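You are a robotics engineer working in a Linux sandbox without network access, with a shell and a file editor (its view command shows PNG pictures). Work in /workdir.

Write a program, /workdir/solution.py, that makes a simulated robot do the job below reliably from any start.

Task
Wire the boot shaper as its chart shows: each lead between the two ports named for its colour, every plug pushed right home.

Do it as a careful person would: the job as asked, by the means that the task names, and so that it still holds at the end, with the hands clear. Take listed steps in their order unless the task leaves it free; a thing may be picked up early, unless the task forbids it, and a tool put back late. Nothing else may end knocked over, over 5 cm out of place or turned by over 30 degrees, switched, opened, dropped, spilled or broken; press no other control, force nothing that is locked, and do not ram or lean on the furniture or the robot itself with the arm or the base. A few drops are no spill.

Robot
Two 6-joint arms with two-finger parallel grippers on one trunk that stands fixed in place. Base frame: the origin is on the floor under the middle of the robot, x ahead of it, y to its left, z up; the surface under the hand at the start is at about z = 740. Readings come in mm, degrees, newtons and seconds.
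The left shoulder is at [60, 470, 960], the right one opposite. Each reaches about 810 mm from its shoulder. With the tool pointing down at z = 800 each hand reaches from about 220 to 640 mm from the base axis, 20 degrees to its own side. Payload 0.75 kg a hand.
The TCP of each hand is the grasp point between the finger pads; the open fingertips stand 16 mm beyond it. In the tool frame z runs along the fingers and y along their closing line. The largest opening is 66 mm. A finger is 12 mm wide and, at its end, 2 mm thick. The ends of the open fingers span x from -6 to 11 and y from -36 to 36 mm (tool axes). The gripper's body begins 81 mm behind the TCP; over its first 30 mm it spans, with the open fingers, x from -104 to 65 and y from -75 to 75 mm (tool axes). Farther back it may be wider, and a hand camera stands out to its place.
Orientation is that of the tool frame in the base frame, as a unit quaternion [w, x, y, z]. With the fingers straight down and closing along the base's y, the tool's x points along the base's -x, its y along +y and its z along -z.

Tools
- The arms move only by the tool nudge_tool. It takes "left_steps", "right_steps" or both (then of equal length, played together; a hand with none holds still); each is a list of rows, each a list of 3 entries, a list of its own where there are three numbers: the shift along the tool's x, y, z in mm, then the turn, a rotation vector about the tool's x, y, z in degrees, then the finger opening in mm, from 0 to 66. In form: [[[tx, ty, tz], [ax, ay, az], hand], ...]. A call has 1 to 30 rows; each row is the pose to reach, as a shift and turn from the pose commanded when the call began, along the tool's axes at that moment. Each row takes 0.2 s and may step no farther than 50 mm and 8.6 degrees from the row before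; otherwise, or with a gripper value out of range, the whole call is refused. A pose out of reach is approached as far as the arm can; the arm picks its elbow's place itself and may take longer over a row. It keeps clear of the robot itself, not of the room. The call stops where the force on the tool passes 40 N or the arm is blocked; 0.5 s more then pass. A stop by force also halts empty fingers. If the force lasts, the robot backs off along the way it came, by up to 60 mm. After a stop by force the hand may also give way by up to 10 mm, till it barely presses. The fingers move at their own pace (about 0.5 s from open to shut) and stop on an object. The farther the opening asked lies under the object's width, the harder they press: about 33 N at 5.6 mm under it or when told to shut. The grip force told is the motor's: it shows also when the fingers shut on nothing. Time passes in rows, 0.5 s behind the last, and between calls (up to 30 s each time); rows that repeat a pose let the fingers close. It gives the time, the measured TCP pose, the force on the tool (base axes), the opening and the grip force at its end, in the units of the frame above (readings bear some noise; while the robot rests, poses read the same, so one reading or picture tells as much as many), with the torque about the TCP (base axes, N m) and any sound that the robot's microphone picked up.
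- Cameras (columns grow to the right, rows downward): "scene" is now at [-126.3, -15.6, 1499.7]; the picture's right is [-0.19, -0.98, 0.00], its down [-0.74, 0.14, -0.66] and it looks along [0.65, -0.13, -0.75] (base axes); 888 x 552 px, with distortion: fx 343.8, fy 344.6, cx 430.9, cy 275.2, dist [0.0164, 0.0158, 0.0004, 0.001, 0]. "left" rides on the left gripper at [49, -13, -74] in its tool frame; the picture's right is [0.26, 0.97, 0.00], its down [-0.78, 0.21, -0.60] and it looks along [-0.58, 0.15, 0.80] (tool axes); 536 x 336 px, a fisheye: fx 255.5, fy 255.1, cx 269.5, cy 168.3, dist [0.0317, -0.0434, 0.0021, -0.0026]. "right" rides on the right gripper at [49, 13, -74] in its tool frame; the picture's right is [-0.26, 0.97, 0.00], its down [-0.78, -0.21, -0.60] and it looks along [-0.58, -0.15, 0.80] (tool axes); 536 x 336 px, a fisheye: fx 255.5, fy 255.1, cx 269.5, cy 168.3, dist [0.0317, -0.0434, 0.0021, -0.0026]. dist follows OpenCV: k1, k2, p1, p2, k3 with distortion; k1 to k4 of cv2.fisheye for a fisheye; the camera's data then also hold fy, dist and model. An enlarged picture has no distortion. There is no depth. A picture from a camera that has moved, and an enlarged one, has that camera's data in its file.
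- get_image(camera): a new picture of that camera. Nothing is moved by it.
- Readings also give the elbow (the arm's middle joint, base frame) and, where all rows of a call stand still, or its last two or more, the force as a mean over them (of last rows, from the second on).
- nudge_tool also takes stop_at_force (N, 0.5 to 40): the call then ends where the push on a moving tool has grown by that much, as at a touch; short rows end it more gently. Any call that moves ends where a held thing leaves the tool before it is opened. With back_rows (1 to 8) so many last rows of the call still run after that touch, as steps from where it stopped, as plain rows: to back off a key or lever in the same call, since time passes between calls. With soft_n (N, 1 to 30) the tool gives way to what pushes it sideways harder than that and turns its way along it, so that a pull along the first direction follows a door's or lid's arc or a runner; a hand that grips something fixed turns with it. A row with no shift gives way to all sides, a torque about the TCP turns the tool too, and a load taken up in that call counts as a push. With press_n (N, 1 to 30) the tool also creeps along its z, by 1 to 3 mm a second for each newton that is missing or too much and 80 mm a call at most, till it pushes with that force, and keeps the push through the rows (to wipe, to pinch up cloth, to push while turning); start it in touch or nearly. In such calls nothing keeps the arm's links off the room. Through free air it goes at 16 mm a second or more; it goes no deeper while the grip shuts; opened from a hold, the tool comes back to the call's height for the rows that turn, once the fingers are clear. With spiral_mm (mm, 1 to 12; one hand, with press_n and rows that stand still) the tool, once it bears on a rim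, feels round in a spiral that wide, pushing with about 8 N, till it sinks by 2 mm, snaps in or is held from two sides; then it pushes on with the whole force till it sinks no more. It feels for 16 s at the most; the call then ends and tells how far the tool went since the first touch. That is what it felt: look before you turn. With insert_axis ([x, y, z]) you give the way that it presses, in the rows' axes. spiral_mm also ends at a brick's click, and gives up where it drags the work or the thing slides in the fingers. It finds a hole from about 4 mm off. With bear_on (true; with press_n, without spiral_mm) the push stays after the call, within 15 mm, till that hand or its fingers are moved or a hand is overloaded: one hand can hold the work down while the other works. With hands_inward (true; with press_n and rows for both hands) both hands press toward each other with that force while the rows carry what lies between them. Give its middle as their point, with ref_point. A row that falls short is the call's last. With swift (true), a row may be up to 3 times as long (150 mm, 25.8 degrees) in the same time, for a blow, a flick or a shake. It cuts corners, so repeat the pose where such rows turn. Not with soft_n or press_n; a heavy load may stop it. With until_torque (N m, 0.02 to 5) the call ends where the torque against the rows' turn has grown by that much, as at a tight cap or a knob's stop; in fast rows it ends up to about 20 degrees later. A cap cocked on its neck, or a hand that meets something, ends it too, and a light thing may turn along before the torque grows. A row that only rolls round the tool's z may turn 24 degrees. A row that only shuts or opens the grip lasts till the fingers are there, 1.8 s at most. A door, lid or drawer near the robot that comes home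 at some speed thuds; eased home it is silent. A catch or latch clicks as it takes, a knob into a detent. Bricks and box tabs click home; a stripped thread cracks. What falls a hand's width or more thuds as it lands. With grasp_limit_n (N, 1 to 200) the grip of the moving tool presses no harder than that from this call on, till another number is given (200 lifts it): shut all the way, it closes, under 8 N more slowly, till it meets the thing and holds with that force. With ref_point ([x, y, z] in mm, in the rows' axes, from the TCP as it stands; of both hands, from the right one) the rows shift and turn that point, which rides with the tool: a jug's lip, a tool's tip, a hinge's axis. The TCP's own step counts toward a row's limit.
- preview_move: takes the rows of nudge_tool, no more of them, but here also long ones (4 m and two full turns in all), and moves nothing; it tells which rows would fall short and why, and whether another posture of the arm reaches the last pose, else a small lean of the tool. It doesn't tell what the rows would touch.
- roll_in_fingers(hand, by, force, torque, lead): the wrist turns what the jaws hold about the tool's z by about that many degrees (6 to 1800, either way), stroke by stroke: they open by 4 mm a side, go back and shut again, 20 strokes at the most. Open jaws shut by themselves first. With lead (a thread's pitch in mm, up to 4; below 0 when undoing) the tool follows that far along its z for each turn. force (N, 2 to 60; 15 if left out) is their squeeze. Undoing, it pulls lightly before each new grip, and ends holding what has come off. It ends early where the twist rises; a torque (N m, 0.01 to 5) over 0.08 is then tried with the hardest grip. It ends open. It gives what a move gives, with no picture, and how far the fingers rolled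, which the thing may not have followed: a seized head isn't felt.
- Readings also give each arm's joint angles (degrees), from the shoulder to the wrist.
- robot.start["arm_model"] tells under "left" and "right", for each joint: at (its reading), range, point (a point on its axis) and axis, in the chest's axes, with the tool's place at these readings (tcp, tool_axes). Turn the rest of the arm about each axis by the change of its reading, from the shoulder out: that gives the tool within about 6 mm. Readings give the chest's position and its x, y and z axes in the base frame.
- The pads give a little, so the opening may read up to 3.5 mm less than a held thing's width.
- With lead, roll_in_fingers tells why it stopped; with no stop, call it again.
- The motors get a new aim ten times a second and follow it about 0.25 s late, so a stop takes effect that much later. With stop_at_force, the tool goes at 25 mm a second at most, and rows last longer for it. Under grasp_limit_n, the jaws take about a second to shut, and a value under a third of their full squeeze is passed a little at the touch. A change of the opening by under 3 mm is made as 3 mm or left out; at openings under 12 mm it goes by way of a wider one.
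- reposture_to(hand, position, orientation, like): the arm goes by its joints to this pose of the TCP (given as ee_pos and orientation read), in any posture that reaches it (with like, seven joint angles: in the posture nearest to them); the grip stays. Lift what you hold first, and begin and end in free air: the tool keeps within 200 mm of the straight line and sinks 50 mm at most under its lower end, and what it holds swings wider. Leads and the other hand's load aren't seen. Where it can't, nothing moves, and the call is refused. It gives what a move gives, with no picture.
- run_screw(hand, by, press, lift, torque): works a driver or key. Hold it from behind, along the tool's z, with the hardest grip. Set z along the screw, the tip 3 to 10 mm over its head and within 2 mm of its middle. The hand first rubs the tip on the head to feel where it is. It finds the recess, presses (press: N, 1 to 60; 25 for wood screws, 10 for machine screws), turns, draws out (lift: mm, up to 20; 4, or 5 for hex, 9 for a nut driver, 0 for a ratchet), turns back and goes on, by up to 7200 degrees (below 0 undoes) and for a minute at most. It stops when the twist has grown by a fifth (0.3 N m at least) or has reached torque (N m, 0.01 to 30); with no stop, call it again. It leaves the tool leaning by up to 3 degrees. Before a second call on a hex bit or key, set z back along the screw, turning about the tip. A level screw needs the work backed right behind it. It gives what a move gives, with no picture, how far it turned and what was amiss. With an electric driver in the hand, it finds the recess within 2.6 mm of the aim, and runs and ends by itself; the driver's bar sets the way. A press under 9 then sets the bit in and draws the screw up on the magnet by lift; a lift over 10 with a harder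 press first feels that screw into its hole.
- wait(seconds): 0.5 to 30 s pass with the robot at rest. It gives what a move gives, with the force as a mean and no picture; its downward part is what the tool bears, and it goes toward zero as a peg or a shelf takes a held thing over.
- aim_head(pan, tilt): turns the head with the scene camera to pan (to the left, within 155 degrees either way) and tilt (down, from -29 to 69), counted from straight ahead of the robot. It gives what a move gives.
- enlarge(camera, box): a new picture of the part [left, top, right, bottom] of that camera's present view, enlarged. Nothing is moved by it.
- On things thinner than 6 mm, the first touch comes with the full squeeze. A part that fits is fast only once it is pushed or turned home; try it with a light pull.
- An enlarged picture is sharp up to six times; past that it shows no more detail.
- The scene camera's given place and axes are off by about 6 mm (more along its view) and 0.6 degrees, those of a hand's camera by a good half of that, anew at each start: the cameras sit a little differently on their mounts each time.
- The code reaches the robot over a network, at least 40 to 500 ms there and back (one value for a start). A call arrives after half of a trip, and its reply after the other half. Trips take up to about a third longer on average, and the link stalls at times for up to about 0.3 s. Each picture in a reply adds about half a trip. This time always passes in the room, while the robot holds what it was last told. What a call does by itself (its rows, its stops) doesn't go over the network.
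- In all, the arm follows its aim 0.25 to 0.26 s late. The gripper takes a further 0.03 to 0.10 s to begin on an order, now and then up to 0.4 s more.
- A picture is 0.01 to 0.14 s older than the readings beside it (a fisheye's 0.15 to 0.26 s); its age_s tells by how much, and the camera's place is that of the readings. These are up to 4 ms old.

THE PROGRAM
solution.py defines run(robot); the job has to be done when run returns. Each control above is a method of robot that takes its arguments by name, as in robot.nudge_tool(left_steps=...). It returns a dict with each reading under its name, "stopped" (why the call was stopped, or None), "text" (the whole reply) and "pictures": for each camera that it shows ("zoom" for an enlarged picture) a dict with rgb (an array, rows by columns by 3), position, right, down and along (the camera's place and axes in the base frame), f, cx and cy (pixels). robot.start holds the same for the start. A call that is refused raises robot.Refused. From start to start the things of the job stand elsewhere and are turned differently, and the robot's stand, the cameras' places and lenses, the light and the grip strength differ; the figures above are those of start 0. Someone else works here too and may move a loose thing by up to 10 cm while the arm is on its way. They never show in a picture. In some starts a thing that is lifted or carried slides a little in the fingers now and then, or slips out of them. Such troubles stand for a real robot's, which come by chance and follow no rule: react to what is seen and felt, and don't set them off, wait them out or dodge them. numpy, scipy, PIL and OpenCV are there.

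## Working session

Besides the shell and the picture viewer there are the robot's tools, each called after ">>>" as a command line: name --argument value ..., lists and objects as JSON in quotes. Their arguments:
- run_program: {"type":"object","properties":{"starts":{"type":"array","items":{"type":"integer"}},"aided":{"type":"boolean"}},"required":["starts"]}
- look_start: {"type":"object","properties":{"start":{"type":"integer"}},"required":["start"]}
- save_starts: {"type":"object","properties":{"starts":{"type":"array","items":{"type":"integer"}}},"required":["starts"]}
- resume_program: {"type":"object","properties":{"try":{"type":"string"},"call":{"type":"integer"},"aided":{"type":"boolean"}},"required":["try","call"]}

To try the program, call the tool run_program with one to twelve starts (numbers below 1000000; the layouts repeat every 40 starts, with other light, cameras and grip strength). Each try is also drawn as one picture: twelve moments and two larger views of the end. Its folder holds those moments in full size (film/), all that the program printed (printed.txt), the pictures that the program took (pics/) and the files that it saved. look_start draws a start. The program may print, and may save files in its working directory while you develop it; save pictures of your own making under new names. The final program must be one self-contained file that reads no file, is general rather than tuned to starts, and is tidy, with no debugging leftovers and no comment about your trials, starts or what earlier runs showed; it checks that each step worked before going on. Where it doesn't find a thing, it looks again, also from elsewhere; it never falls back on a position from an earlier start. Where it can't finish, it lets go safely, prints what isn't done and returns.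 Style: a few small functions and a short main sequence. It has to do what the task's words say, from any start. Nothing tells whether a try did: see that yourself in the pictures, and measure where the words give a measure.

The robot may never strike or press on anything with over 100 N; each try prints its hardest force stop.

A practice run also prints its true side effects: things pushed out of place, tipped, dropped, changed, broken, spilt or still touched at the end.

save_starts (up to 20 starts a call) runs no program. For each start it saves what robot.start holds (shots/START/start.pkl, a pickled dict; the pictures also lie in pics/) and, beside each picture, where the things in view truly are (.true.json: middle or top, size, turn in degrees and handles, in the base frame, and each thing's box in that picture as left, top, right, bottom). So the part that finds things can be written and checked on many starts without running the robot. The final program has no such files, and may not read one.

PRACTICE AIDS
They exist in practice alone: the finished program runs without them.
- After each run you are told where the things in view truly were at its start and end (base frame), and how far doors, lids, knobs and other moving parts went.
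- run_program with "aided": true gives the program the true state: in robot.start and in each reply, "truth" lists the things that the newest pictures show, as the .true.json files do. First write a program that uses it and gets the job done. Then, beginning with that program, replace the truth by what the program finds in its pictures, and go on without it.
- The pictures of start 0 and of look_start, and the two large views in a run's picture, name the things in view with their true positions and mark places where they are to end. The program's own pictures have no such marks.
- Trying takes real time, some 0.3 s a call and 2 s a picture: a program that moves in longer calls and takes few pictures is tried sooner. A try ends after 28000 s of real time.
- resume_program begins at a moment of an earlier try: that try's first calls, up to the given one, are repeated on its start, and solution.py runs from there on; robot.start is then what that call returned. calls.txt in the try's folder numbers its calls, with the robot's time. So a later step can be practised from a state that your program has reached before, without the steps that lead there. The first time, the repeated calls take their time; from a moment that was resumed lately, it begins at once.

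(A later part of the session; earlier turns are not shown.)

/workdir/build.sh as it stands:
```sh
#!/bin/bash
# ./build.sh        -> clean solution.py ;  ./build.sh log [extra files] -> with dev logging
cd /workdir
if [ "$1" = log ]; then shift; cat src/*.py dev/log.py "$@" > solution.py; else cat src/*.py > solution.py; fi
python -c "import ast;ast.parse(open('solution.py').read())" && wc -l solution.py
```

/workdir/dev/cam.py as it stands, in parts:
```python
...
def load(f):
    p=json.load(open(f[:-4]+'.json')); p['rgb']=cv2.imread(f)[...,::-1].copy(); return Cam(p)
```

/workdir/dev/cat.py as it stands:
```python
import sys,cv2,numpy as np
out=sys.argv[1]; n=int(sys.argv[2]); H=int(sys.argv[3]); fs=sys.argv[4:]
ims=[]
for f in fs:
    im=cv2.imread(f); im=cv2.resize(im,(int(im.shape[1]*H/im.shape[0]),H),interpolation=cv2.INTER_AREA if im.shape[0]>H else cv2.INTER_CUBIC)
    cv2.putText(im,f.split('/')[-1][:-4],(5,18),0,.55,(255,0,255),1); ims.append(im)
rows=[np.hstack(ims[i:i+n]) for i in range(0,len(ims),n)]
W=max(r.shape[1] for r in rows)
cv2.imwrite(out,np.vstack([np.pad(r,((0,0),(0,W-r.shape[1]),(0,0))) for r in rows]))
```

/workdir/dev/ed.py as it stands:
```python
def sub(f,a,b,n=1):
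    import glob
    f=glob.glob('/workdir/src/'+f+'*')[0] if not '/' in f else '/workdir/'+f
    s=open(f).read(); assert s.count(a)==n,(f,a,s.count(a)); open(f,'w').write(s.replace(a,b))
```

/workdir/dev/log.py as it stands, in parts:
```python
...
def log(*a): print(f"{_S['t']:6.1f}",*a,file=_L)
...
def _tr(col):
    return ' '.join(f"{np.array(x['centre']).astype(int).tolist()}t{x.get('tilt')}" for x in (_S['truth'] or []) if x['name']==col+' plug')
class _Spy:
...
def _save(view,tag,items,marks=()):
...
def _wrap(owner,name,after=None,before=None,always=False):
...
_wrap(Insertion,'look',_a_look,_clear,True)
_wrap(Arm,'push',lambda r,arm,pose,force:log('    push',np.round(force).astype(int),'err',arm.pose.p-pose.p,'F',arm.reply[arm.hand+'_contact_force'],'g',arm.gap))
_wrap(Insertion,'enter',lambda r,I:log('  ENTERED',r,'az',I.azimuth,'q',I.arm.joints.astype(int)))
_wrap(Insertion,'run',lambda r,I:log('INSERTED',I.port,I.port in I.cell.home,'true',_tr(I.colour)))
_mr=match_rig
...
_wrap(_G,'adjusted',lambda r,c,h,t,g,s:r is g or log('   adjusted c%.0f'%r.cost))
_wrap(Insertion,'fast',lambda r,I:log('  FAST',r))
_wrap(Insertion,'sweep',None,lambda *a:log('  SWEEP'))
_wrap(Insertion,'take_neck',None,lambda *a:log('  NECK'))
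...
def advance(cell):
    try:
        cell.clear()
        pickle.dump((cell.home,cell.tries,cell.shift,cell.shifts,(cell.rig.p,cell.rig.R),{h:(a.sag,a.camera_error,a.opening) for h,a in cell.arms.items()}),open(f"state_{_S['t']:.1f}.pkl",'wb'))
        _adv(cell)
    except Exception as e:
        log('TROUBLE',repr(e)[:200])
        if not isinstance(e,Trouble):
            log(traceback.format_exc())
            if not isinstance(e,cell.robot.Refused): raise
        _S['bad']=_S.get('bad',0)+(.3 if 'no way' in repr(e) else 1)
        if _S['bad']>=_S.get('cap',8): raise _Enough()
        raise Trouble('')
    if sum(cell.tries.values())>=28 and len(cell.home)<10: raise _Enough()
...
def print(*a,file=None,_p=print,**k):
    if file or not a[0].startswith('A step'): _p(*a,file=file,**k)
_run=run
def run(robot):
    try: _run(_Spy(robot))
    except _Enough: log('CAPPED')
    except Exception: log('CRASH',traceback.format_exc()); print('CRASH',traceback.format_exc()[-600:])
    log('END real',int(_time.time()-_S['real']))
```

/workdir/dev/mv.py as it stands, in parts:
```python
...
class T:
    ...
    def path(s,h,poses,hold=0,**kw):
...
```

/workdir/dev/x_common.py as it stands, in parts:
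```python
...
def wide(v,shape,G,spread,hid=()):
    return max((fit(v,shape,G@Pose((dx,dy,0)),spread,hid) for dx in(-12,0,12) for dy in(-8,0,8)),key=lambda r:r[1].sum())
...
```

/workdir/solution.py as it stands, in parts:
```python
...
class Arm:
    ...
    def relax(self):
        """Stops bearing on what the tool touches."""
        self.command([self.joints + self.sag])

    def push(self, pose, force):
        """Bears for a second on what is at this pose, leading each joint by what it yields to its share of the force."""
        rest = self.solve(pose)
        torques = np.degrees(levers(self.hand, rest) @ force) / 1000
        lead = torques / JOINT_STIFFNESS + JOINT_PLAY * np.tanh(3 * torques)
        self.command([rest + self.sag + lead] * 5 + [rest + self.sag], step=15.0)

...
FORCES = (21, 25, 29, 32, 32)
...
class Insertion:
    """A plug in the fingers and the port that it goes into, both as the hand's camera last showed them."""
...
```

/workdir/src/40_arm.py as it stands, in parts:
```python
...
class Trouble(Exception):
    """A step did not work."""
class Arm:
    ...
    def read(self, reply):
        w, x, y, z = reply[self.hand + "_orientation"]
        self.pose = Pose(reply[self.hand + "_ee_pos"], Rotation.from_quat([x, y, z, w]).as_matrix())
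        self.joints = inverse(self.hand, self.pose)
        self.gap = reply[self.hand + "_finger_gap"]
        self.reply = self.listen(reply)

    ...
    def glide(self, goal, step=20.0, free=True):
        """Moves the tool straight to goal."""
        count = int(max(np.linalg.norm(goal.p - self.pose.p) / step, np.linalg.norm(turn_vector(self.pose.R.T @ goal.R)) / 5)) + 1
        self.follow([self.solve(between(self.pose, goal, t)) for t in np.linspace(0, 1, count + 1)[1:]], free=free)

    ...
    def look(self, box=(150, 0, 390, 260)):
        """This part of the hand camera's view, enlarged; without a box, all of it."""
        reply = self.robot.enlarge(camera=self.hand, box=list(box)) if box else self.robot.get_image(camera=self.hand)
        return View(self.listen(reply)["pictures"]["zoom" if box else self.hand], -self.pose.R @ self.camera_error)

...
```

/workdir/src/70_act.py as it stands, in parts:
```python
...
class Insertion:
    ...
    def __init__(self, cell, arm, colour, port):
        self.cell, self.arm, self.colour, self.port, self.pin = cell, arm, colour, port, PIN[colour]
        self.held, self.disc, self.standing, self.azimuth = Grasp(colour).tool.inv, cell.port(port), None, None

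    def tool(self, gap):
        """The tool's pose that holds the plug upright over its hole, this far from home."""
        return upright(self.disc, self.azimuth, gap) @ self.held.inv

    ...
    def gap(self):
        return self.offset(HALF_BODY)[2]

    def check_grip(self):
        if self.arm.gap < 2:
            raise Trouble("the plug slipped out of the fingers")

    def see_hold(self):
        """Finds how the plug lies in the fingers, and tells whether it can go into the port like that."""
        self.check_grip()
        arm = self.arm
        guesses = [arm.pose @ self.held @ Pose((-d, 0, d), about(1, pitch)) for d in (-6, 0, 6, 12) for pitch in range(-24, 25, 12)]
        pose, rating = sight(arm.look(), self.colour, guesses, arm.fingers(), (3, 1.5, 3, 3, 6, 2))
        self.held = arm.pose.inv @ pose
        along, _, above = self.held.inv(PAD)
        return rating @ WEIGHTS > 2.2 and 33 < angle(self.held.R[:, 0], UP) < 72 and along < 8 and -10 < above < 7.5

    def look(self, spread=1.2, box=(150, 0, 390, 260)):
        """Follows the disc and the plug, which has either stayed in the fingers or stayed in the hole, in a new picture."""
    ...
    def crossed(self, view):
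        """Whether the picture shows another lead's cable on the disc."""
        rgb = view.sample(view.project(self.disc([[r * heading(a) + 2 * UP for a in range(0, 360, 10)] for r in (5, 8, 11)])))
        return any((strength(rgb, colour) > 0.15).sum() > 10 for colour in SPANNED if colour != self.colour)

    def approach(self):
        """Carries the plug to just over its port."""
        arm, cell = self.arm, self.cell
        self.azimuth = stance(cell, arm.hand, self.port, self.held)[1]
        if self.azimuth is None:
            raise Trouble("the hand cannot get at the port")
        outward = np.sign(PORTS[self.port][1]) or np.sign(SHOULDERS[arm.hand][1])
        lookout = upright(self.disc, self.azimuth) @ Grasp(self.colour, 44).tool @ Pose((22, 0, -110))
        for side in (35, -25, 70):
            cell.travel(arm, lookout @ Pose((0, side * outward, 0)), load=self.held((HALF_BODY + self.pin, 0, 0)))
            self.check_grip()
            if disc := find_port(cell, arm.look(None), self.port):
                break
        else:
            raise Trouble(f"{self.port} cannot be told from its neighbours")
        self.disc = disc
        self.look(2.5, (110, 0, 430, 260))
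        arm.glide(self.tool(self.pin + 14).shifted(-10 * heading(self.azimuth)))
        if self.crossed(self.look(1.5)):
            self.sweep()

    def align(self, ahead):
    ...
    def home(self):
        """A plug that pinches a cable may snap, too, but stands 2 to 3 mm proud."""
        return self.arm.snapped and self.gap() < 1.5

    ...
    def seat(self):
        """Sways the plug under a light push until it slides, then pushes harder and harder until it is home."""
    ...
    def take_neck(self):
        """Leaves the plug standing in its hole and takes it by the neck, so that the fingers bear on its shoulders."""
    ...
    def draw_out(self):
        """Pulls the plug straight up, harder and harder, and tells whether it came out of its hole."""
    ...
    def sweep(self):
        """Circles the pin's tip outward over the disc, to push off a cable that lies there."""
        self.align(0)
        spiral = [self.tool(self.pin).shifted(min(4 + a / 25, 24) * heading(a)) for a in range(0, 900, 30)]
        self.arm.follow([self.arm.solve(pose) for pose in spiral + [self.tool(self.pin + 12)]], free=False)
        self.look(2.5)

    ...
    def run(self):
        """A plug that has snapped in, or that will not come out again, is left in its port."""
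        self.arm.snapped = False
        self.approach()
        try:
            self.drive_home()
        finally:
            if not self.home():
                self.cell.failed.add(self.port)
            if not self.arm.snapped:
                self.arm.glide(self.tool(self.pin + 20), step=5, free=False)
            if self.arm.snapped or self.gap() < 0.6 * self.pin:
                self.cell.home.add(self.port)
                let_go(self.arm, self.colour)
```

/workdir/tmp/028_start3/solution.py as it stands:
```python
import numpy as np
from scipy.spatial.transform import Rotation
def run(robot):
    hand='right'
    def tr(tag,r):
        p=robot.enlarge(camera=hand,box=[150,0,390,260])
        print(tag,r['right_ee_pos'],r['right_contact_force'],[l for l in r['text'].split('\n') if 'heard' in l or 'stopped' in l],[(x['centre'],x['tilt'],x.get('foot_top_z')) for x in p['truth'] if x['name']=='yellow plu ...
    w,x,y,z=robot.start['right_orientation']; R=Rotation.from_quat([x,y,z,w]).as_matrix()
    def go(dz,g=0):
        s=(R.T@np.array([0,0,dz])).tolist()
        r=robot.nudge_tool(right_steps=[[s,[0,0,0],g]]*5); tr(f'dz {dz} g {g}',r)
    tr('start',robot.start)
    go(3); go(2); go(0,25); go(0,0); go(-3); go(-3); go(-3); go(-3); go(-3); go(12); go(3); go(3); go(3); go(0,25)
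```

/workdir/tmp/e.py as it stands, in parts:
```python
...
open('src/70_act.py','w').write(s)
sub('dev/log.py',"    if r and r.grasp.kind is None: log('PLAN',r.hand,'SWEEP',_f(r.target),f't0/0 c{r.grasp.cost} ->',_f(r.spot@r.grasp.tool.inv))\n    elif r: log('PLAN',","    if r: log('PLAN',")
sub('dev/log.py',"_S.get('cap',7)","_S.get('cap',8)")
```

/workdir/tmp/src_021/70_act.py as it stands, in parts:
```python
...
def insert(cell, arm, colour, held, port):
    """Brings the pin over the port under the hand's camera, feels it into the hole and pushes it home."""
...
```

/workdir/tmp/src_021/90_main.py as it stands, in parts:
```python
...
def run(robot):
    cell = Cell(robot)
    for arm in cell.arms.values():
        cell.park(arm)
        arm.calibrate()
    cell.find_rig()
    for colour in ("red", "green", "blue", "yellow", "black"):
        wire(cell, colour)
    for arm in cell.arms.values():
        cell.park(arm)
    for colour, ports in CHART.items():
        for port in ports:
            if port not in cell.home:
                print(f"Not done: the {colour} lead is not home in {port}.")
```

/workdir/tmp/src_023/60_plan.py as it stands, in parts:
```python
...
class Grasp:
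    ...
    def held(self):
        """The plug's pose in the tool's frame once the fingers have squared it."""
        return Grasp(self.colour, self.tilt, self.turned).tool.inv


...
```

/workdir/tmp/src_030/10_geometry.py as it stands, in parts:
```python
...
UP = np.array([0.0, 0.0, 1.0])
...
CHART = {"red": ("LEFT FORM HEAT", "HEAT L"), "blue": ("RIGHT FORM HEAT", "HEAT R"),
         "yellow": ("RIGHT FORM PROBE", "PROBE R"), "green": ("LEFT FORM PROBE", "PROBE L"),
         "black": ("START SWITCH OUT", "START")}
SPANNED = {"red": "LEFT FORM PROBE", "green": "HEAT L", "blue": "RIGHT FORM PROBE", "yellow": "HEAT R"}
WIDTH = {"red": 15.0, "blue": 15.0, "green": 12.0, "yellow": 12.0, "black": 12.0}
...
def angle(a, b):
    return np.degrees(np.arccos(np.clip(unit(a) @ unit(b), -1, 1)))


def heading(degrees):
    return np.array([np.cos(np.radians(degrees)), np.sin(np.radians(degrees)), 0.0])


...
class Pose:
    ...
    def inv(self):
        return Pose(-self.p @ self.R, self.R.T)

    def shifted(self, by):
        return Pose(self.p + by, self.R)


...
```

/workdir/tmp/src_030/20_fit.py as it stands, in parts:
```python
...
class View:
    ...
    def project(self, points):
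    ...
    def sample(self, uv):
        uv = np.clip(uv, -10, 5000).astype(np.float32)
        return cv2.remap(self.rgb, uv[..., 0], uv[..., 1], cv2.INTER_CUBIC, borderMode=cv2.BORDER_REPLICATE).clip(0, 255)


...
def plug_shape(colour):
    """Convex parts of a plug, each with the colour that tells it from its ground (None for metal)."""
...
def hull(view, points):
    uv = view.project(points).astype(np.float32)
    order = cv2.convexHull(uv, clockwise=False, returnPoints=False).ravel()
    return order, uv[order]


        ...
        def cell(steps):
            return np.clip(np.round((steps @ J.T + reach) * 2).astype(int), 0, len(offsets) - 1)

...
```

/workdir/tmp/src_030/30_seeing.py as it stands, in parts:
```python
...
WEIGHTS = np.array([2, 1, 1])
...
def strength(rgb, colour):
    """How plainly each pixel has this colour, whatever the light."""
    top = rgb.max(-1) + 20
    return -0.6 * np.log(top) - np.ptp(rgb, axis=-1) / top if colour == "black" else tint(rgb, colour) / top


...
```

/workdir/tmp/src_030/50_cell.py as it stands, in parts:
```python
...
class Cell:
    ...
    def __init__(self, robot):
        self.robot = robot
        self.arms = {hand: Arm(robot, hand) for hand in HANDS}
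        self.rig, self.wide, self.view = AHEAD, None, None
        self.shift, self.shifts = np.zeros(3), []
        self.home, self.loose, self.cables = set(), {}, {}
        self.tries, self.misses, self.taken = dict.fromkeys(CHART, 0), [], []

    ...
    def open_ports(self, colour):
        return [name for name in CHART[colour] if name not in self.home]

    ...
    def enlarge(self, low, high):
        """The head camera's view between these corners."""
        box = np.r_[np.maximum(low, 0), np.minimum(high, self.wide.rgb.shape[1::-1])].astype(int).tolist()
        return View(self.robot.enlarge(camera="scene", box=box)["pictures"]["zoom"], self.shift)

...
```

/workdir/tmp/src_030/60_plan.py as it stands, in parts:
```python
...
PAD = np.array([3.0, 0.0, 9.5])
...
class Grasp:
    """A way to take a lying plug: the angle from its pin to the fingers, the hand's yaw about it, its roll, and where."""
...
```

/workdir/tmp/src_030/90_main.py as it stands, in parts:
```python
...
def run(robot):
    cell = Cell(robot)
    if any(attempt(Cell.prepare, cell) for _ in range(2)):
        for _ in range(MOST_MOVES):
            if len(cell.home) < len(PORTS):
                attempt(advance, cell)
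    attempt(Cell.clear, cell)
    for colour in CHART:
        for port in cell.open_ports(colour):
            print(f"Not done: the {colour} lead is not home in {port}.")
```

```bash
cd /workdir && grep -n "PLAN\|INSERTED\|held\|TROUBLE\|port " runs/030_start11/log.txt | sed 's/  */ /g' | cut -c1-170 | head -30; diff tmp/src_030/70_act.py src/70_act.py | head -120
```

```text
5: 14.1 PLAN right (514,-52,748 y66 p0) t55/0 c0 -> HEAT R
12: 44.8 held v006 True pad [-1.7 0.1 2.1] tilt 55 rot [1 0 2] [100 100 98] gap 14.0
13: 55.5 port v007 HEAT R off [ 8.1 -3.8 0.6] -60:5.33 -3:7.17 -4:7.19 -1:7.15 53:4.70
32: 95.7 INSERTED HEAT R True true [581, -62, 789]t2 [441, -299, 748]t81
35: 104.2 PLAN right (306,-411,746 y-84 p0) t55/0 c0 -> RIGHT FORM PROBE
40: 133.2 held v018 True pad [-0.3 -0.8 4. ] tilt 54 rot [ 3 1 -1] [99 97 99] gap 11.3
41: 141.4 port v019 RIGHT FORM PROBE off [ 8.6 -6.3 1.3] -61:3.68 -6:4.64 -5:4.65 -4:4.61 54:2.84
55: 173.5 INSERTED RIGHT FORM PROBE True true [406, -129, 746]t90 [578, -184, 797]t4
58: 183.1 PLAN right (409,-129,746 y162 p0) t90/0 c0 -> (389,-168,747 y130 p10) PROBE R
66: 226.1 held v029 True pad [-5.1 0.3 0.1] tilt 62 rot [-4 -7 0] [100 97 99] gap 11.3
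67: 232.8 port v030 PROBE R off [ 3.5 -1. -2.5] -57:5.20 -5:7.46 -1:7.51 -1:7.53 55:5.27
88: 278.3 INSERTED PROBE R True true [582, -6, 797]t1 [579, -184, 798]t0
91: 288.6 PLAN right (451,-297,748 y-156 p0) t90/0 c0 -> (454,-202,748 y-59 p10) RIGHT FORM HEAT
99: 334.0 held v044 True pad [-2. -1. -5.4] tilt 68 rot [ 2 -13 1] [ 95 98 100] gap 13.9
100: 343.9 port v045 RIGHT FORM HEAT off [ 6.7 -1. 1.2] -58:1.88 -3:2.69 -1:2.71 -0:2.71 55:0.99
121: 392.8 INSERTED RIGHT FORM HEAT True true [582, -62, 789]t0 [578, -240, 789]t2
124: 403.0 PLAN left (552,533,748 y78 p0) t72/0 c0 -> (321,579,748 y118 p10) HEAT L
132: 447.3 held v059 True pad [-5. -0.8 0.6] tilt 59 rot [-1 -4 0] [100 100 98] gap 13.9
133: 457.3 port v060 HEAT L off [ 7.1 20.1 -2.6] -37:4.71 -36:4.72 20:6.62 20:6.62 22:5.39
149: 494.5 INSERTED HEAT L True true [581, 162, 789]t2 [535, 250, 751]t76
152: 504.3 PLAN left (469,-84,746 y66 p0) t72/180 c45 -> (431,280,746 y83 p0) 
163: 562.5 PLAN left (441,291,746 y84 p0) t55/0 c0 -> LEFT FORM PROBE
168: 590.2 held v074 True pad [-2.3 -1.9 3. ] tilt 53 rot [1 2 0] [ 98 100 97] gap 11.3
169: 598.7 port v075 LEFT FORM PROBE off [ 1.9 14.4 1.3] -44:2.82 -40:2.82 14:4.62 14:4.63 69:3.65
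189: 644.1 INSERTED LEFT FORM PROBE True true [578, 284, 797]t4 [493, 118, 751]t80
192: 653.9 PLAN left (532,258,748 y-24 p0) t55/0 c26 -> LEFT FORM HEAT
199: 687.0 TROUBLE Trouble('the fingers closed to 23.0 mm')
202: 699.3 PLAN left (531,259,748 y-18 p0) t55/0 c22 -> LEFT FORM HEAT
207: 731.7 held v092 True pad [-3.3 -1.5 1.2] tilt 42 rot [-1 13 -2] [100 100 83] gap 14.0
208: 744.2 port v093 LEFT FORM HEAT off [ 8.1 12.5 -6.1] -46:1.35 -46:1.35 13:2.64 16:2.62 69:1.72
204a205,208
>     def home(self):
>         """A plug that pinches a cable may snap, too, but stands 2 to 3 mm proud."""
>         return self.arm.snapped and self.gap() < 1.5
> 
206c210
<         """Pushes the plug down its hole from where the tool entered it. True once it has snapped home."""
---
>         """Pushes the plug down its hole from where the tool entered it."""
210,212c214,217
<         if not arm.snapped:
<             self.look(2)
<         return arm.snapped
---
>         if arm.snapped:
>             arm.relax()
>             self.standing = Pose(HALF_BODY * UP, self.standing.R)
>         self.look(2)
215c220
<         """Sways the plug under a light push until it slides, then pushes harder and harder until it snaps home."""
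---
>         """Sways the plug under a light push until it slides, then pushes harder and harder until it is home."""
218c223,224
<             if self.press(entry, 15, sway) or self.sliding(held) or self.gap() < 0.3 * self.pin + 1:
---
>             self.press(entry, 15, sway)
>             if self.sliding(held) or self.gap() < 0.3 * self.pin + 1:
222c228
<             if self.arm.snapped or self.sliding(held) or self.gap() > self.pin:
---
>             if self.home() or self.sliding(held) or self.gap() > self.pin:
240,247c246,258
<     def fast(self):
<         """Whether the plug stays home under a light pull; one that is askew or pinches a cable may snap and not hold."""
<         self.standing = Pose(HALF_BODY * UP, self.standing.R)
<         self.arm.glide(self.arm.pose.shifted(12 * UP), step=4, free=False)
<         self.look(2.5)
<         self.arm.snapped = self.gap() < 6
<         self.arm.relax()
<         return self.arm.snapped
---
>     def draw_out(self):
>         """Pulls the plug straight up, harder and harder, and tells whether it came out of its hole."""
>         for force in (12, *FORCES):
>             if self.gap() < 0.6 * self.pin:
>                 self.arm.push(self.arm.pose, force * UP, ease=False)
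>                 self.arm.relax()
>                 self.look(2.5)
>         if self.gap() < 0.6 * self.pin:
>             return False
>         self.arm.glide(self.tool(self.pin + 8), step=5, free=False)
>         self.arm.snapped = False
>         self.look(2)
>         return True
251,253d261
<         if self.gap() < self.pin:
<             self.arm.glide(self.tool(self.pin + 8), step=5, free=False)
<             self.look(2)
255c263
<         spiral = [self.tool(self.pin).shifted(min(4 + a / 30, 18) * heading(a)) for a in range(0, 780, 30)]
---
>         spiral = [self.tool(self.pin).shifted(min(4 + a / 25, 24) * heading(a)) for a in range(0, 900, 30)]
258a267,283
>     def drive_home(self):
>         """Enters the plug and seats it. Where it jams it is taken by the neck; where it stops just short, tried anew."""
>         for round in range(4):
>             if 4 < self.gap() < self.pin - 2 or self.gap() <= 4 and not self.draw_out():
>                 self.take_neck()
>             else:
>                 if round:
>                     self.sweep()
>                 if not self.enter():
>                     continue
>             self.seat()
>             if self.home():
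>                 return
>         if not self.arm.snapped:
>             self.draw_out()
>         raise Trouble(f"the plug did not go right home in {self.port}")
> 
259a285
>         """A plug that has snapped in, or that will not come out again, is left in its port."""
263,274c289
<             for _ in range(4):
<                 if self.gap() < self.pin - 2:
<                     self.take_neck()
<                 elif not self.enter():
<                     self.sweep()
<                     continue
<                 self.seat()
<                 if self.arm.snapped:
<                     if self.fast():
<                         return
<                     self.sweep()
<             raise Trouble(f"the plug did not go home in {self.port}")
---
>             self.drive_home()
276c291,295
<             if self.arm.snapped:
---
>             if not self.home():
>                 self.cell.failed.add(self.port)
>             if not self.arm.snapped:
>                 self.arm.glide(self.tool(self.pin + 20), step=5, free=False)
>             if self.arm.snapped or self.gap() < 0.6 * self.pin:
279,280d297
<             else:
<                 self.arm.glide(self.tool(self.pin + 20), step=5, free=False)
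```

```bash
cd /workdir && ls runs/030_start11/ | grep jpg | sed -n 84,104p | tr '\n' ' '; python dev/cat.py tmp/a.png 4 420 runs/030_start11/v08[6-9]*.jpg runs/030_start11/v09[0-7]*.jpg
```

```text
v084_green_disc.jpg v085_green_disc.jpg v086_red_scene.jpg v087_red_sight.jpg v088_red_sight.jpg v089_red_scene.jpg v090_red_sight.jpg v091_red_sight.jpg v092_red_held.jpg v093_red_port.jpg v094_red_disc.jpg v095_red_disc.jpg v096_red_disc.jpg v097_red_disc.jpg v098_red_disc.jpg v099_red_disc.jpg v100_red_disc.jpg v101_red_disc.jpg v102_red_disc.jpg v103_red_disc.jpg v104_red_disc.jpg 
```

View /workdir/tmp/a.png

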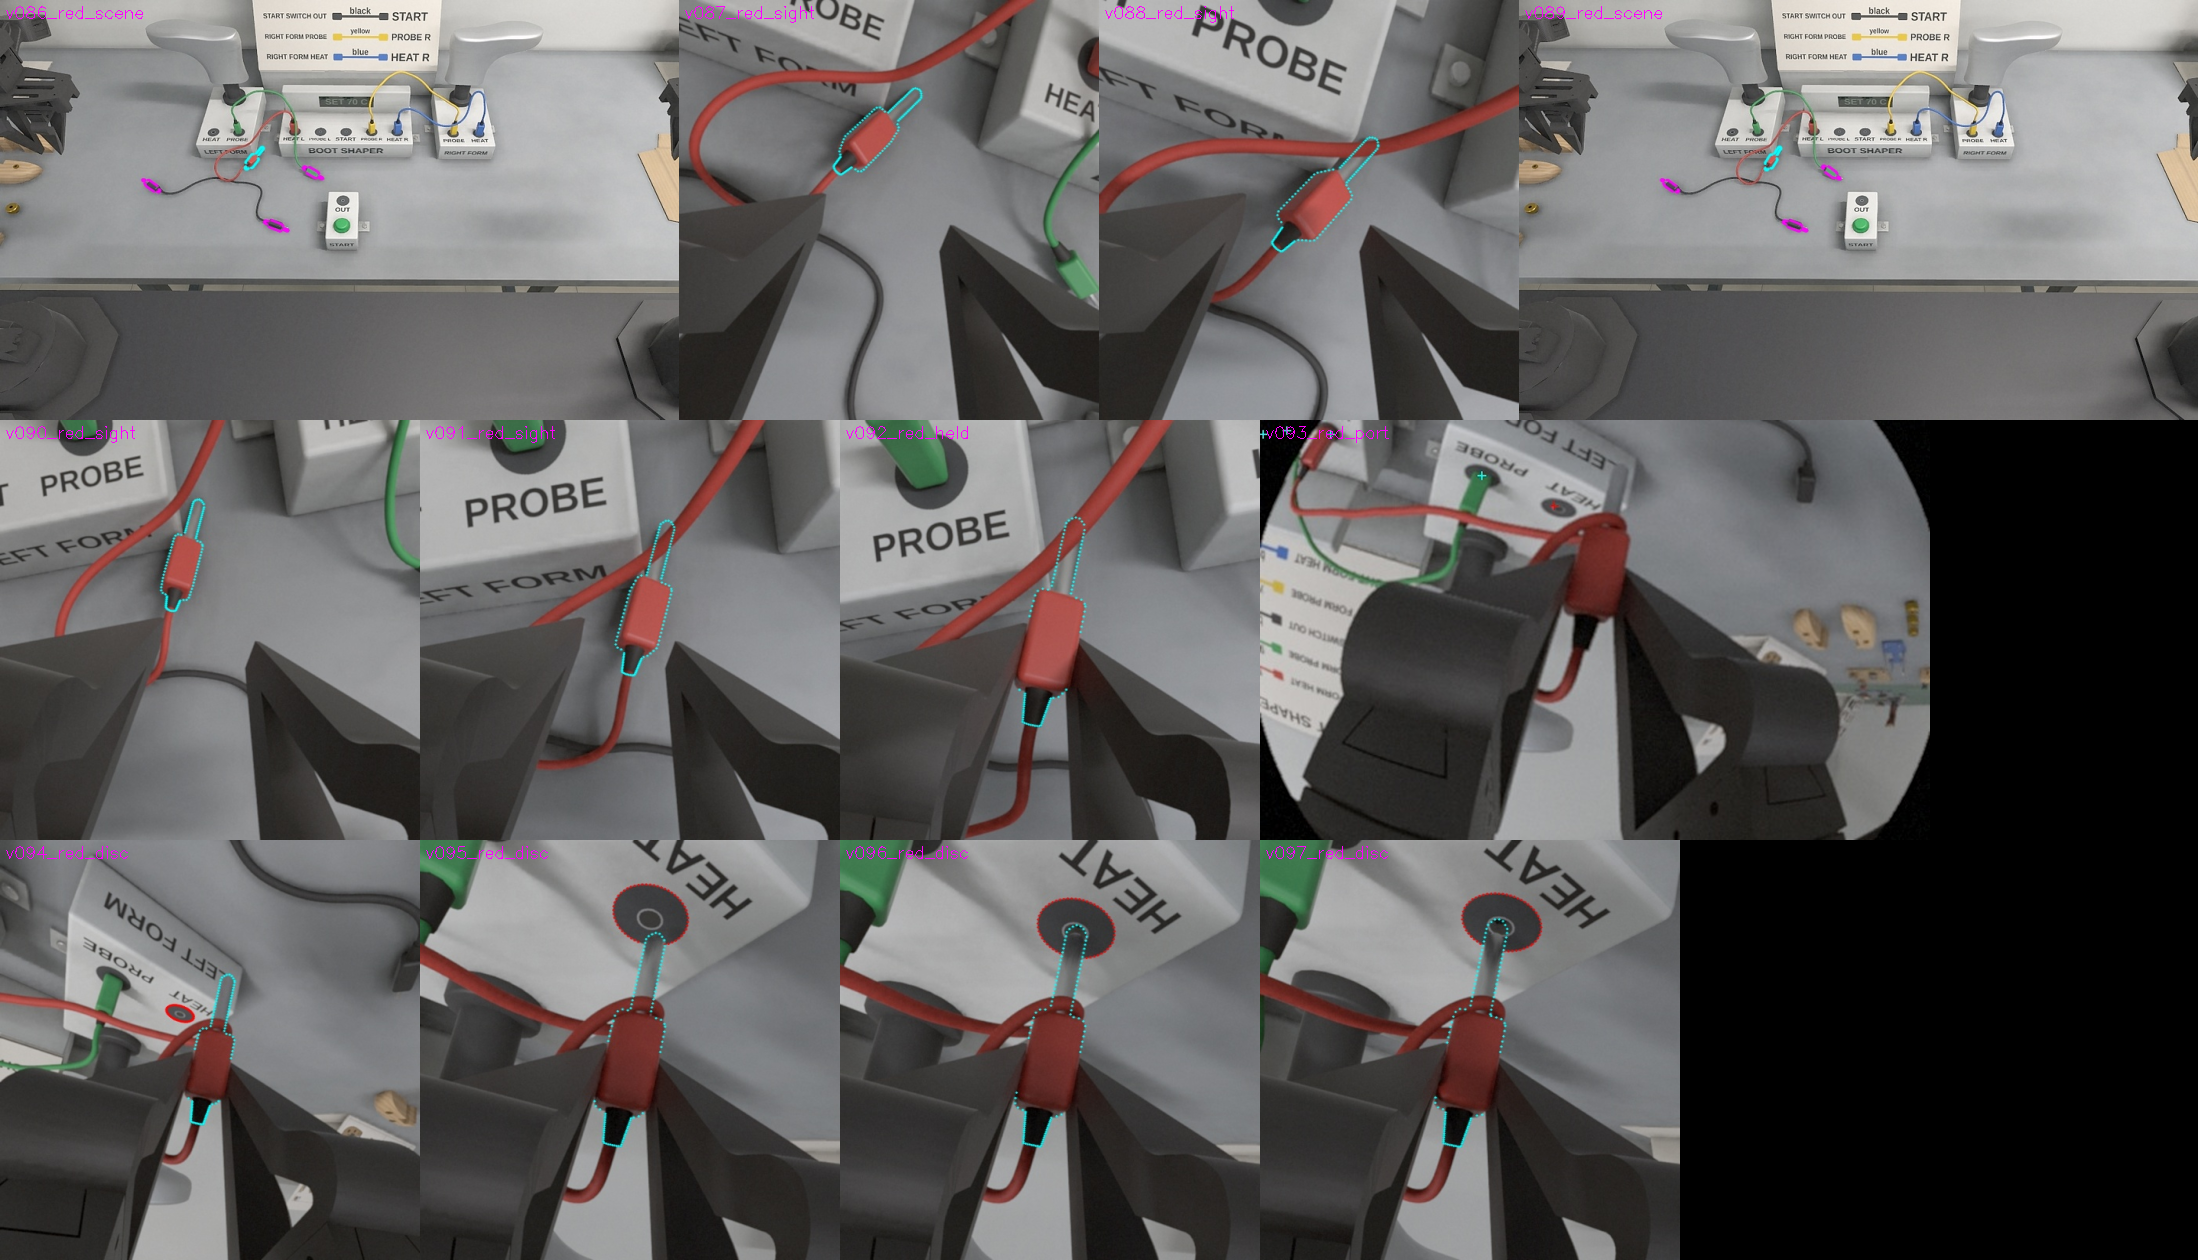

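```bash
cd /workdir && python - <<'E'
import glob,re,collections
H=collections.Counter(); odd=[]
for d in sorted(glob.glob('runs/02[5-9]_*')+glob.glob('runs/03*')):
    L=open(d+'/log.txt').read().split('\n'); col=None
    for i,l in enumerate(L):
        p=l.split()
        if len(p)<3: continue
        if p[1] in('SURVEY','SEARCH'): col=p[3]
        if p[1]=='held':
            g=float(p[-1]); w=15 if col in('red','blue') else 12
            H[round((g-w)*2)/2]+=1
            if abs(g-w+.85)>.5:
                nxt=next((x for x in L[i+1:] if 'INSERTED' in x or 'TROUBLE' in x or ' held ' in x),'')
                odd.append(f"{d[5:]} {col} {' '.join(p[2:])[:90]} -> {' '.join(nxt.split()[1:])[:50]}")
        if p[1]=='NECK':
            g=next((x for x in L[i+1:] if 'grip 0' in x),''); print('neck',d[5:],col,' '.join(g.split()[1:6]))
print(sorted(H.items())); print('\n'.join(odd))
E
```

```text
[(-13.0, 1), (-12.5, 2), (-10.0, 2), (-6.0, 1), (-2.0, 2), (-1.5, 3), (-1.0, 254), (-0.5, 134), (1.5, 3), (2.0, 2), (3.0, 1), (4.0, 2), (5.0, 1)]
025_start12 green v100 True pad [-1.6 2.2 -0.8] tilt 45 rot [ 5 10 -1] [ 97 100 98] gap 17.1 -> TROUBLE Trouble('the port is not to be seen')
025_start12 green v107 True pad [-21.7 0.1 3. ] tilt 60 rot [-1 -5 0] [100 100 99] gap 6.0 -> INSERTED LEFT FORM PROBE True true [482, 156, 797]
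025_start22 blue v056 True pad [-29.8 0.8 7.5] tilt 48 rot [1 7 4] [ 99 100 84] gap 2.0 -> TROUBLE Trouble('the plug slipped out of the finge
025_start36 yellow v077 False pad [-9.7 0.8 -6.8] tilt 71 rot [ -6 -16 -2] [98 99 99] gap 13.9 -> held v078 False pad [-9.7 1. -6.9] tilt 71 rot [ -
025_start36 yellow v078 False pad [-9.7 1. -6.9] tilt 71 rot [ -6 -16 -2] [99 98 99] gap 13.9 -> TROUBLE Trouble('the plug lies askew in the finger
025_start9 black v185 False pad [ 2.1 1.6 -4.9] tilt 72 rot [-12 -17 -2] [ 91 90 100] gap 16.0 -> held v186 True pad [ 0.1 2.1 -7.3] tilt 66 rot [-1
025_start9 black v186 True pad [ 0.1 2.1 -7.3] tilt 66 rot [-10 -11 0] [ 67 91 100] gap 15.8 -> TROUBLE Trouble('the port is not to be seen')
027_start12 blue v070 False pad [-22.3 9.2 3.3] tilt 53 rot [ 0 2 -1] [43 4 78] gap 2.6 -> held v071 False pad [-24.7 8.2 8.5] tilt 49 rot [ 
027_start12 blue v071 False pad [-24.7 8.2 8.5] tilt 49 rot [ 3 6 -3] [45 11 78] gap 2.6 -> TROUBLE Trouble('the plug lies askew in the finger
029_start1 red v041 False pad [-25.1 2.8 15.1] tilt 51 rot [ 1 4 -5] [100 100 99] gap 4.8 -> held v042 False pad [-26. 2.2 11.3] tilt 46 rot [ 
029_start1 red v042 False pad [-26. 2.2 11.3] tilt 46 rot [ 0 9 -4] [100 100 99] gap 4.8 -> TROUBLE Trouble('the plug lies askew in the finger
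029_start1 yellow v112 False pad [ 7.2 -0.6 -10.7] tilt 44 rot [ 0 11 2] [ 94 100 100] gap 13.3 -> held v113 False pad [ 7.2 -0.8 -11.1] tilt 44 rot 
029_start1 yellow v113 False pad [ 7.2 -0.8 -11.1] tilt 44 rot [ 0 11 2] [ 95 100 100] gap 13.3 -> TROUBLE Trouble('the plug lies askew in the finger
030_start13 green v064 True pad [-3.3 -0.4 4.4] tilt 57 rot [ 1 -2 0] [ 99 100 98] gap 13.3 -> TROUBLE Trouble('the plug or the port is not to be
030_start20 blue v082 True pad [ 0.9 0.5 -2.5] tilt 35 rot [-1 20 -2] [83 89 98] gap 17.9 -> TROUBLE Trouble('the plug or the port is not to be
030_start23 red v057 False pad [ -8.2 1.4 -10.1] tilt 69 rot [ 0 -14 1] [100 98 99] gap 12.9 -> held v058 False pad [ -8.6 1.4 -10.1] tilt 69 rot 
030_start23 red v058 False pad [ -8.6 1.4 -10.1] tilt 69 rot [ 0 -14 1] [100 97 99] gap 12.9 -> TROUBLE Trouble('the plug lies askew in the finger
```

```bash
cd /workdir && python - <<'E'
import sys; sys.path.insert(0,'dev')
from ed import sub
sub('50','self.home, self.loose, self.cables = set(), {}, {}','self.home, self.loose, self.cables = {}, {}, {}')
sub('70','''        if self.arm.gap < 2:
            raise Trouble("the plug slipped out of the fingers")''','''        if self.arm.gap < 4.3:
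            raise Trouble("the plug slipped out of the fingers")''')
sub('70','''        along, _, above = self.held.inv(PAD)
        return rating @ WEIGHTS > 2.2 and 33 < angle(self.held.R[:, 0], UP) < 72 and along < 8 and -10 < above < 7.5
''','''        along, _, above = self.held.inv(PAD)
        square = rating @ WEIGHTS > 2.2 and arm.gap < WIDTH[self.colour] + 0.8
        return square and 33 < angle(self.held.R[:, 0], UP) < 72 and along < 8 and -10 < above < 7.5
''')
sub('70','''    def approach(self):
''','''    def wound(self, view):
        """Whether the picture shows the lead's own cable across the root of the pin."""
        plug = self.arm.pose @ self.held
        body = hull(view, plug(plug_shape(self.colour)[0][0]))[1]
        probes = view.project(plug([(x, y, 0) for x in range(16, 27) for y in range(-4, 5, 2)]))
        clear = [cv2.pointPolygonTest(body, uv, True) < -3 for uv in probes.tolist()]
        return self.colour in SPANNED and ((strength(view.sample(probes[None])[0], self.colour) > 0.15) & clear).sum() > 9

    def approach(self):
''')
sub('70','''        self.look(2.5, (110, 0, 430, 260))
        arm.glide(self.tool(self.pin + 14).shifted(-10 * heading(self.azimuth)))
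        if self.crossed(self.look(1.5)):
            self.sweep()
''','''        wound = self.wound(self.look(2.5, (110, 0, 430, 260)))
        arm.glide(self.tool(self.pin + 14).shifted(-10 * heading(self.azimuth)))
        view = self.look(1.5)
        if wound and self.wound(view):
            raise Trouble("the cable has wound round the pin")
        if self.crossed(view):
            self.sweep()
''')
sub('70','''        for round in range(4):
            if 4 < self.gap() < self.pin - 2 or self.gap() <= 4 and not self.draw_out():
                self.take_neck()
            else:
                if round:
                    self.sweep()
''','''        for again in (False, True, True, True):
            if self.gap() < self.pin - 2 and (self.gap() > 4 or not self.draw_out()):
                self.take_neck()
            else:
                if again:
                    self.sweep()
''')
sub('70','''            if not self.home():
                self.cell.failed.add(self.port)
''','')
sub('70','self.cell.home.add(self.port)','self.cell.home[self.port] = self')
sub('70','''        self.held, self.disc, self.standing, self.azimuth = Grasp(colour).tool.inv, cell.port(port), None, None
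''','''        self.held, self.disc, self.standing, self.azimuth = Grasp(colour).tool.inv, cell.port(port), None, None
        self.done = False
''')
sub('70','''            self.seat()
            if self.home():
                return
''','''            self.seat()
            if self.home():
                self.done = True
                return
''')
sub('90','''    for colour in CHART:
        for port in cell.open_ports(colour):
            print(f"Not done: the {colour} lead is not home in {port}.")''','''    for colour, ports in CHART.items():
        for port in ports:
            if port not in cell.home or not cell.home[port].done:
                print(f"Not done: the {colour} lead is not home in {port}.")''')
s=open('dev/log.py').read()
s=s.replace("_wrap(Insertion,'fast',lambda r,I:log('  FAST',r))\n","_wrap(Insertion,'draw_out',lambda r,I:log('  DRAWN',r))\n_wrap(Insertion,'wound',lambda r,I,v:r and log('  WOUND'))\n")
s=s.replace("lambda r,arm,pose,force:log('    push'","lambda r,arm,pose,force,**k:log('    push'")
s=s.replace("pickle.dump((cell.home,","pickle.dump((set(cell.home),")
s=s.replace("lambda r,I:log('INSERTED',I.port,I.port in I.cell.home,'true',_tr(I.colour)))","lambda r,I:log('INSERTED',I.port,I.done,'true',_tr(I.colour)))")
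s=s.replace("""_run=run
def run(robot):
    try: _run(_Spy(robot))
    except _Enough: log('CAPPED')
""","""_run=run
_wrap(Cell,'prepare',lambda r,c:_S.__setitem__('cell',c))
def _zooms():
    c=_S['cell']; c.clear()
    for port,I in c.home.items():
        m=c.wide.project(c.port(port)((0,0,15))); v=c.enlarge(m-(74,46),m+(74,46)); _S['col']=I.colour
        _S['extra']=(port,c.port(port).p,c.port(port).R,I.disc.p,I.disc.R,I.standing.p,I.standing.R,I.azimuth,[x for x in (_S['truth'] or []) if x['name']==I.colour+' plug'])
        _save(v,'final',[])
def run(robot):
    try: _run(_Spy(robot)); _zooms()
    except _Enough: log('CAPPED')
""")
open('dev/log.py','w').write(s)
E
cat dev/few.py dev/neck.py dev/sum.py
```

```text
MOST_MOVES=4
MOST_MOVES=5
_seat=Insertion.seat
def _forced(I):
    global PUSHES
    keep=PUSHES
    if not hasattr(I,'once'): PUSHES=PUSHES[:1]
    I.once=True
    try: _seat(I)
    finally: PUSHES=keep
Insertion.seat=_forced
import sys,re
V='-v' in sys.argv
for d in [a for a in sys.argv[1:] if a!='-v']:
    rows=[]; cur=None; end=''
    for l in open(d+'/log.txt'):
        l=l.strip(); m=re.match(r'([\d.]+)\s+(\S+) ?(.*)',l)
        if not m: continue
        t,k,r=m.groups()
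        if k=='SURVEY':
            p=r.split(); cur=dict(s=f"{float(t):.0f} {p[0]} {p[1][:3]}",bad=False,push=0,enter=0,kind='?',ent=False); rows.append(cur)
        elif cur is None: continue
        elif k=='SEARCH': cur['s']+=' search'; cur['bad']=True
        elif k=='PLAN':
            cur['s']+=' '+re.sub(r',7[4-9]\d | p-?0',lambda m:' ' if m.group(0)[0]==',' else '',re.sub(' +',' ',r)).replace('left','L').replace('right','R').replace(' FORM','F')
            goal=r.split('->')[1]; cur['kind']='T' if 'CABLE' in r else 'P' if '(' in goal and re.search('[A-Z]{4}',goal) else 'R' if '(' in goal else 'D'
        elif k=='push': cur['push' if cur['ent'] else 'enter']+=1
        elif k=='NECK': cur['s']+=' NECK'; cur['neck']=cur.get('neck','')+'n'
        elif k=='SWEEP': cur['s']+=' SWEEP'; cur['neck']=cur.get('neck','')+'s'; cur['bad']=True
        elif k=='held' and 'False' in r: cur['s']+=' askew'; cur['neck']=cur.get('neck','')+'a'
        elif k=='ENTERED': cur['ent']=True
        elif k=='INSERTED': cur['s']+=f" OK e{cur['enter']} p{cur['push']}"
        elif k=='TROUBLE': cur['s']+=f" e{cur['enter']} p{cur['push']}"*(cur['enter']>0)+' !! '+r[9:-2][:60]; cur['bad']=True
        elif k=='!' and 'passed its limit' in r: cur['s']+=' [40N]'
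        elif k=='!' and 'thud' in r: cur['s']+=' [thud]'; cur['bad']=True
        elif k in('END','CRASH','CAPPED'): end+=l
    ok=sum(' OK' in r['s'] for r in rows)
    print('==',d,f'{ok}/10',' '.join(r['kind']+(f"{r['enter']}{r['push']}" if r['enter'] else '')+r.get('neck','')+'!'*r['bad']+'*'*('[40N]' in r['s']) for r in rows),'|',end)
    for r in rows:
        if V or r['bad']: print('  ',r['s'])
```

```bash
cd /workdir && python - <<'E'
import pickle
modes={}
for k,s in enumerate((0,1,2,3,5,7,9,10)):
    d=pickle.load(open(f'shots/{s}/start.pkl','rb'))
    modes[int(abs(d['left_ee_pos'][1])+abs(d['right_ee_pos'][2])+d['left_ee_pos'][0]*3)]=(0,1,2,3,1,3,1,3)[k]
print(modes)
open('dev/provoke.py','w').write(f'''MOST_MOVES=2
_MODES={modes}
def _mode(I):
    d=I.cell.robot.start; k=abs(d['left_ee_pos'][1])+abs(d['right_ee_pos'][2])+d['left_ee_pos'][0]*3
    return _MODES[min(_MODES,key=lambda m:abs(m-k))]
_seat=Insertion.seat; _home=Insertion.home
def _forced(I):
    global FORCES
    keep=FORCES; first=not hasattr(I,'once'); I.once=True; m=_mode(I); log('MODE',m,first)
    if m==2 and first: FORCES=()
    try: _seat(I)
    finally: FORCES=keep
    I.deny=m==1 and first
Insertion.seat=_forced
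def _deny(I):
    r=_home(I) and not getattr(I,'deny',False); I.deny=False; return r
Insertion.home=_deny
_drive=Insertion.drive_home
def _proud(I):
    _drive(I)
    if _mode(I)==3:
        for force in (6,9,12,15,18,21,25,29):
            if I.gap()<1.8:
                I.arm.push(I.arm.pose,force*UP); I.arm.relax(); I.look(2.5)
        I.arm.snapped=True
Insertion.drive_home=_proud
''')
E
sed -i "s/elif k=='SWEEP'/elif k=='DRAWN': cur['s']+=' DRAWN '+r; cur['neck']=cur.get('neck','')+'d'; cur['bad']=True\n        elif k=='SWEEP'/" dev/sum.py; ./build.sh log dev/provoke.py; python -m pyflakes solution.py 2>/dev/null | head
```

```text
{2221: 0, 2192: 1, 2204: 2, 2026: 3, 2330: 1, 2289: 3, 2140: 1, 2285: 3}
1648 solution.py
```

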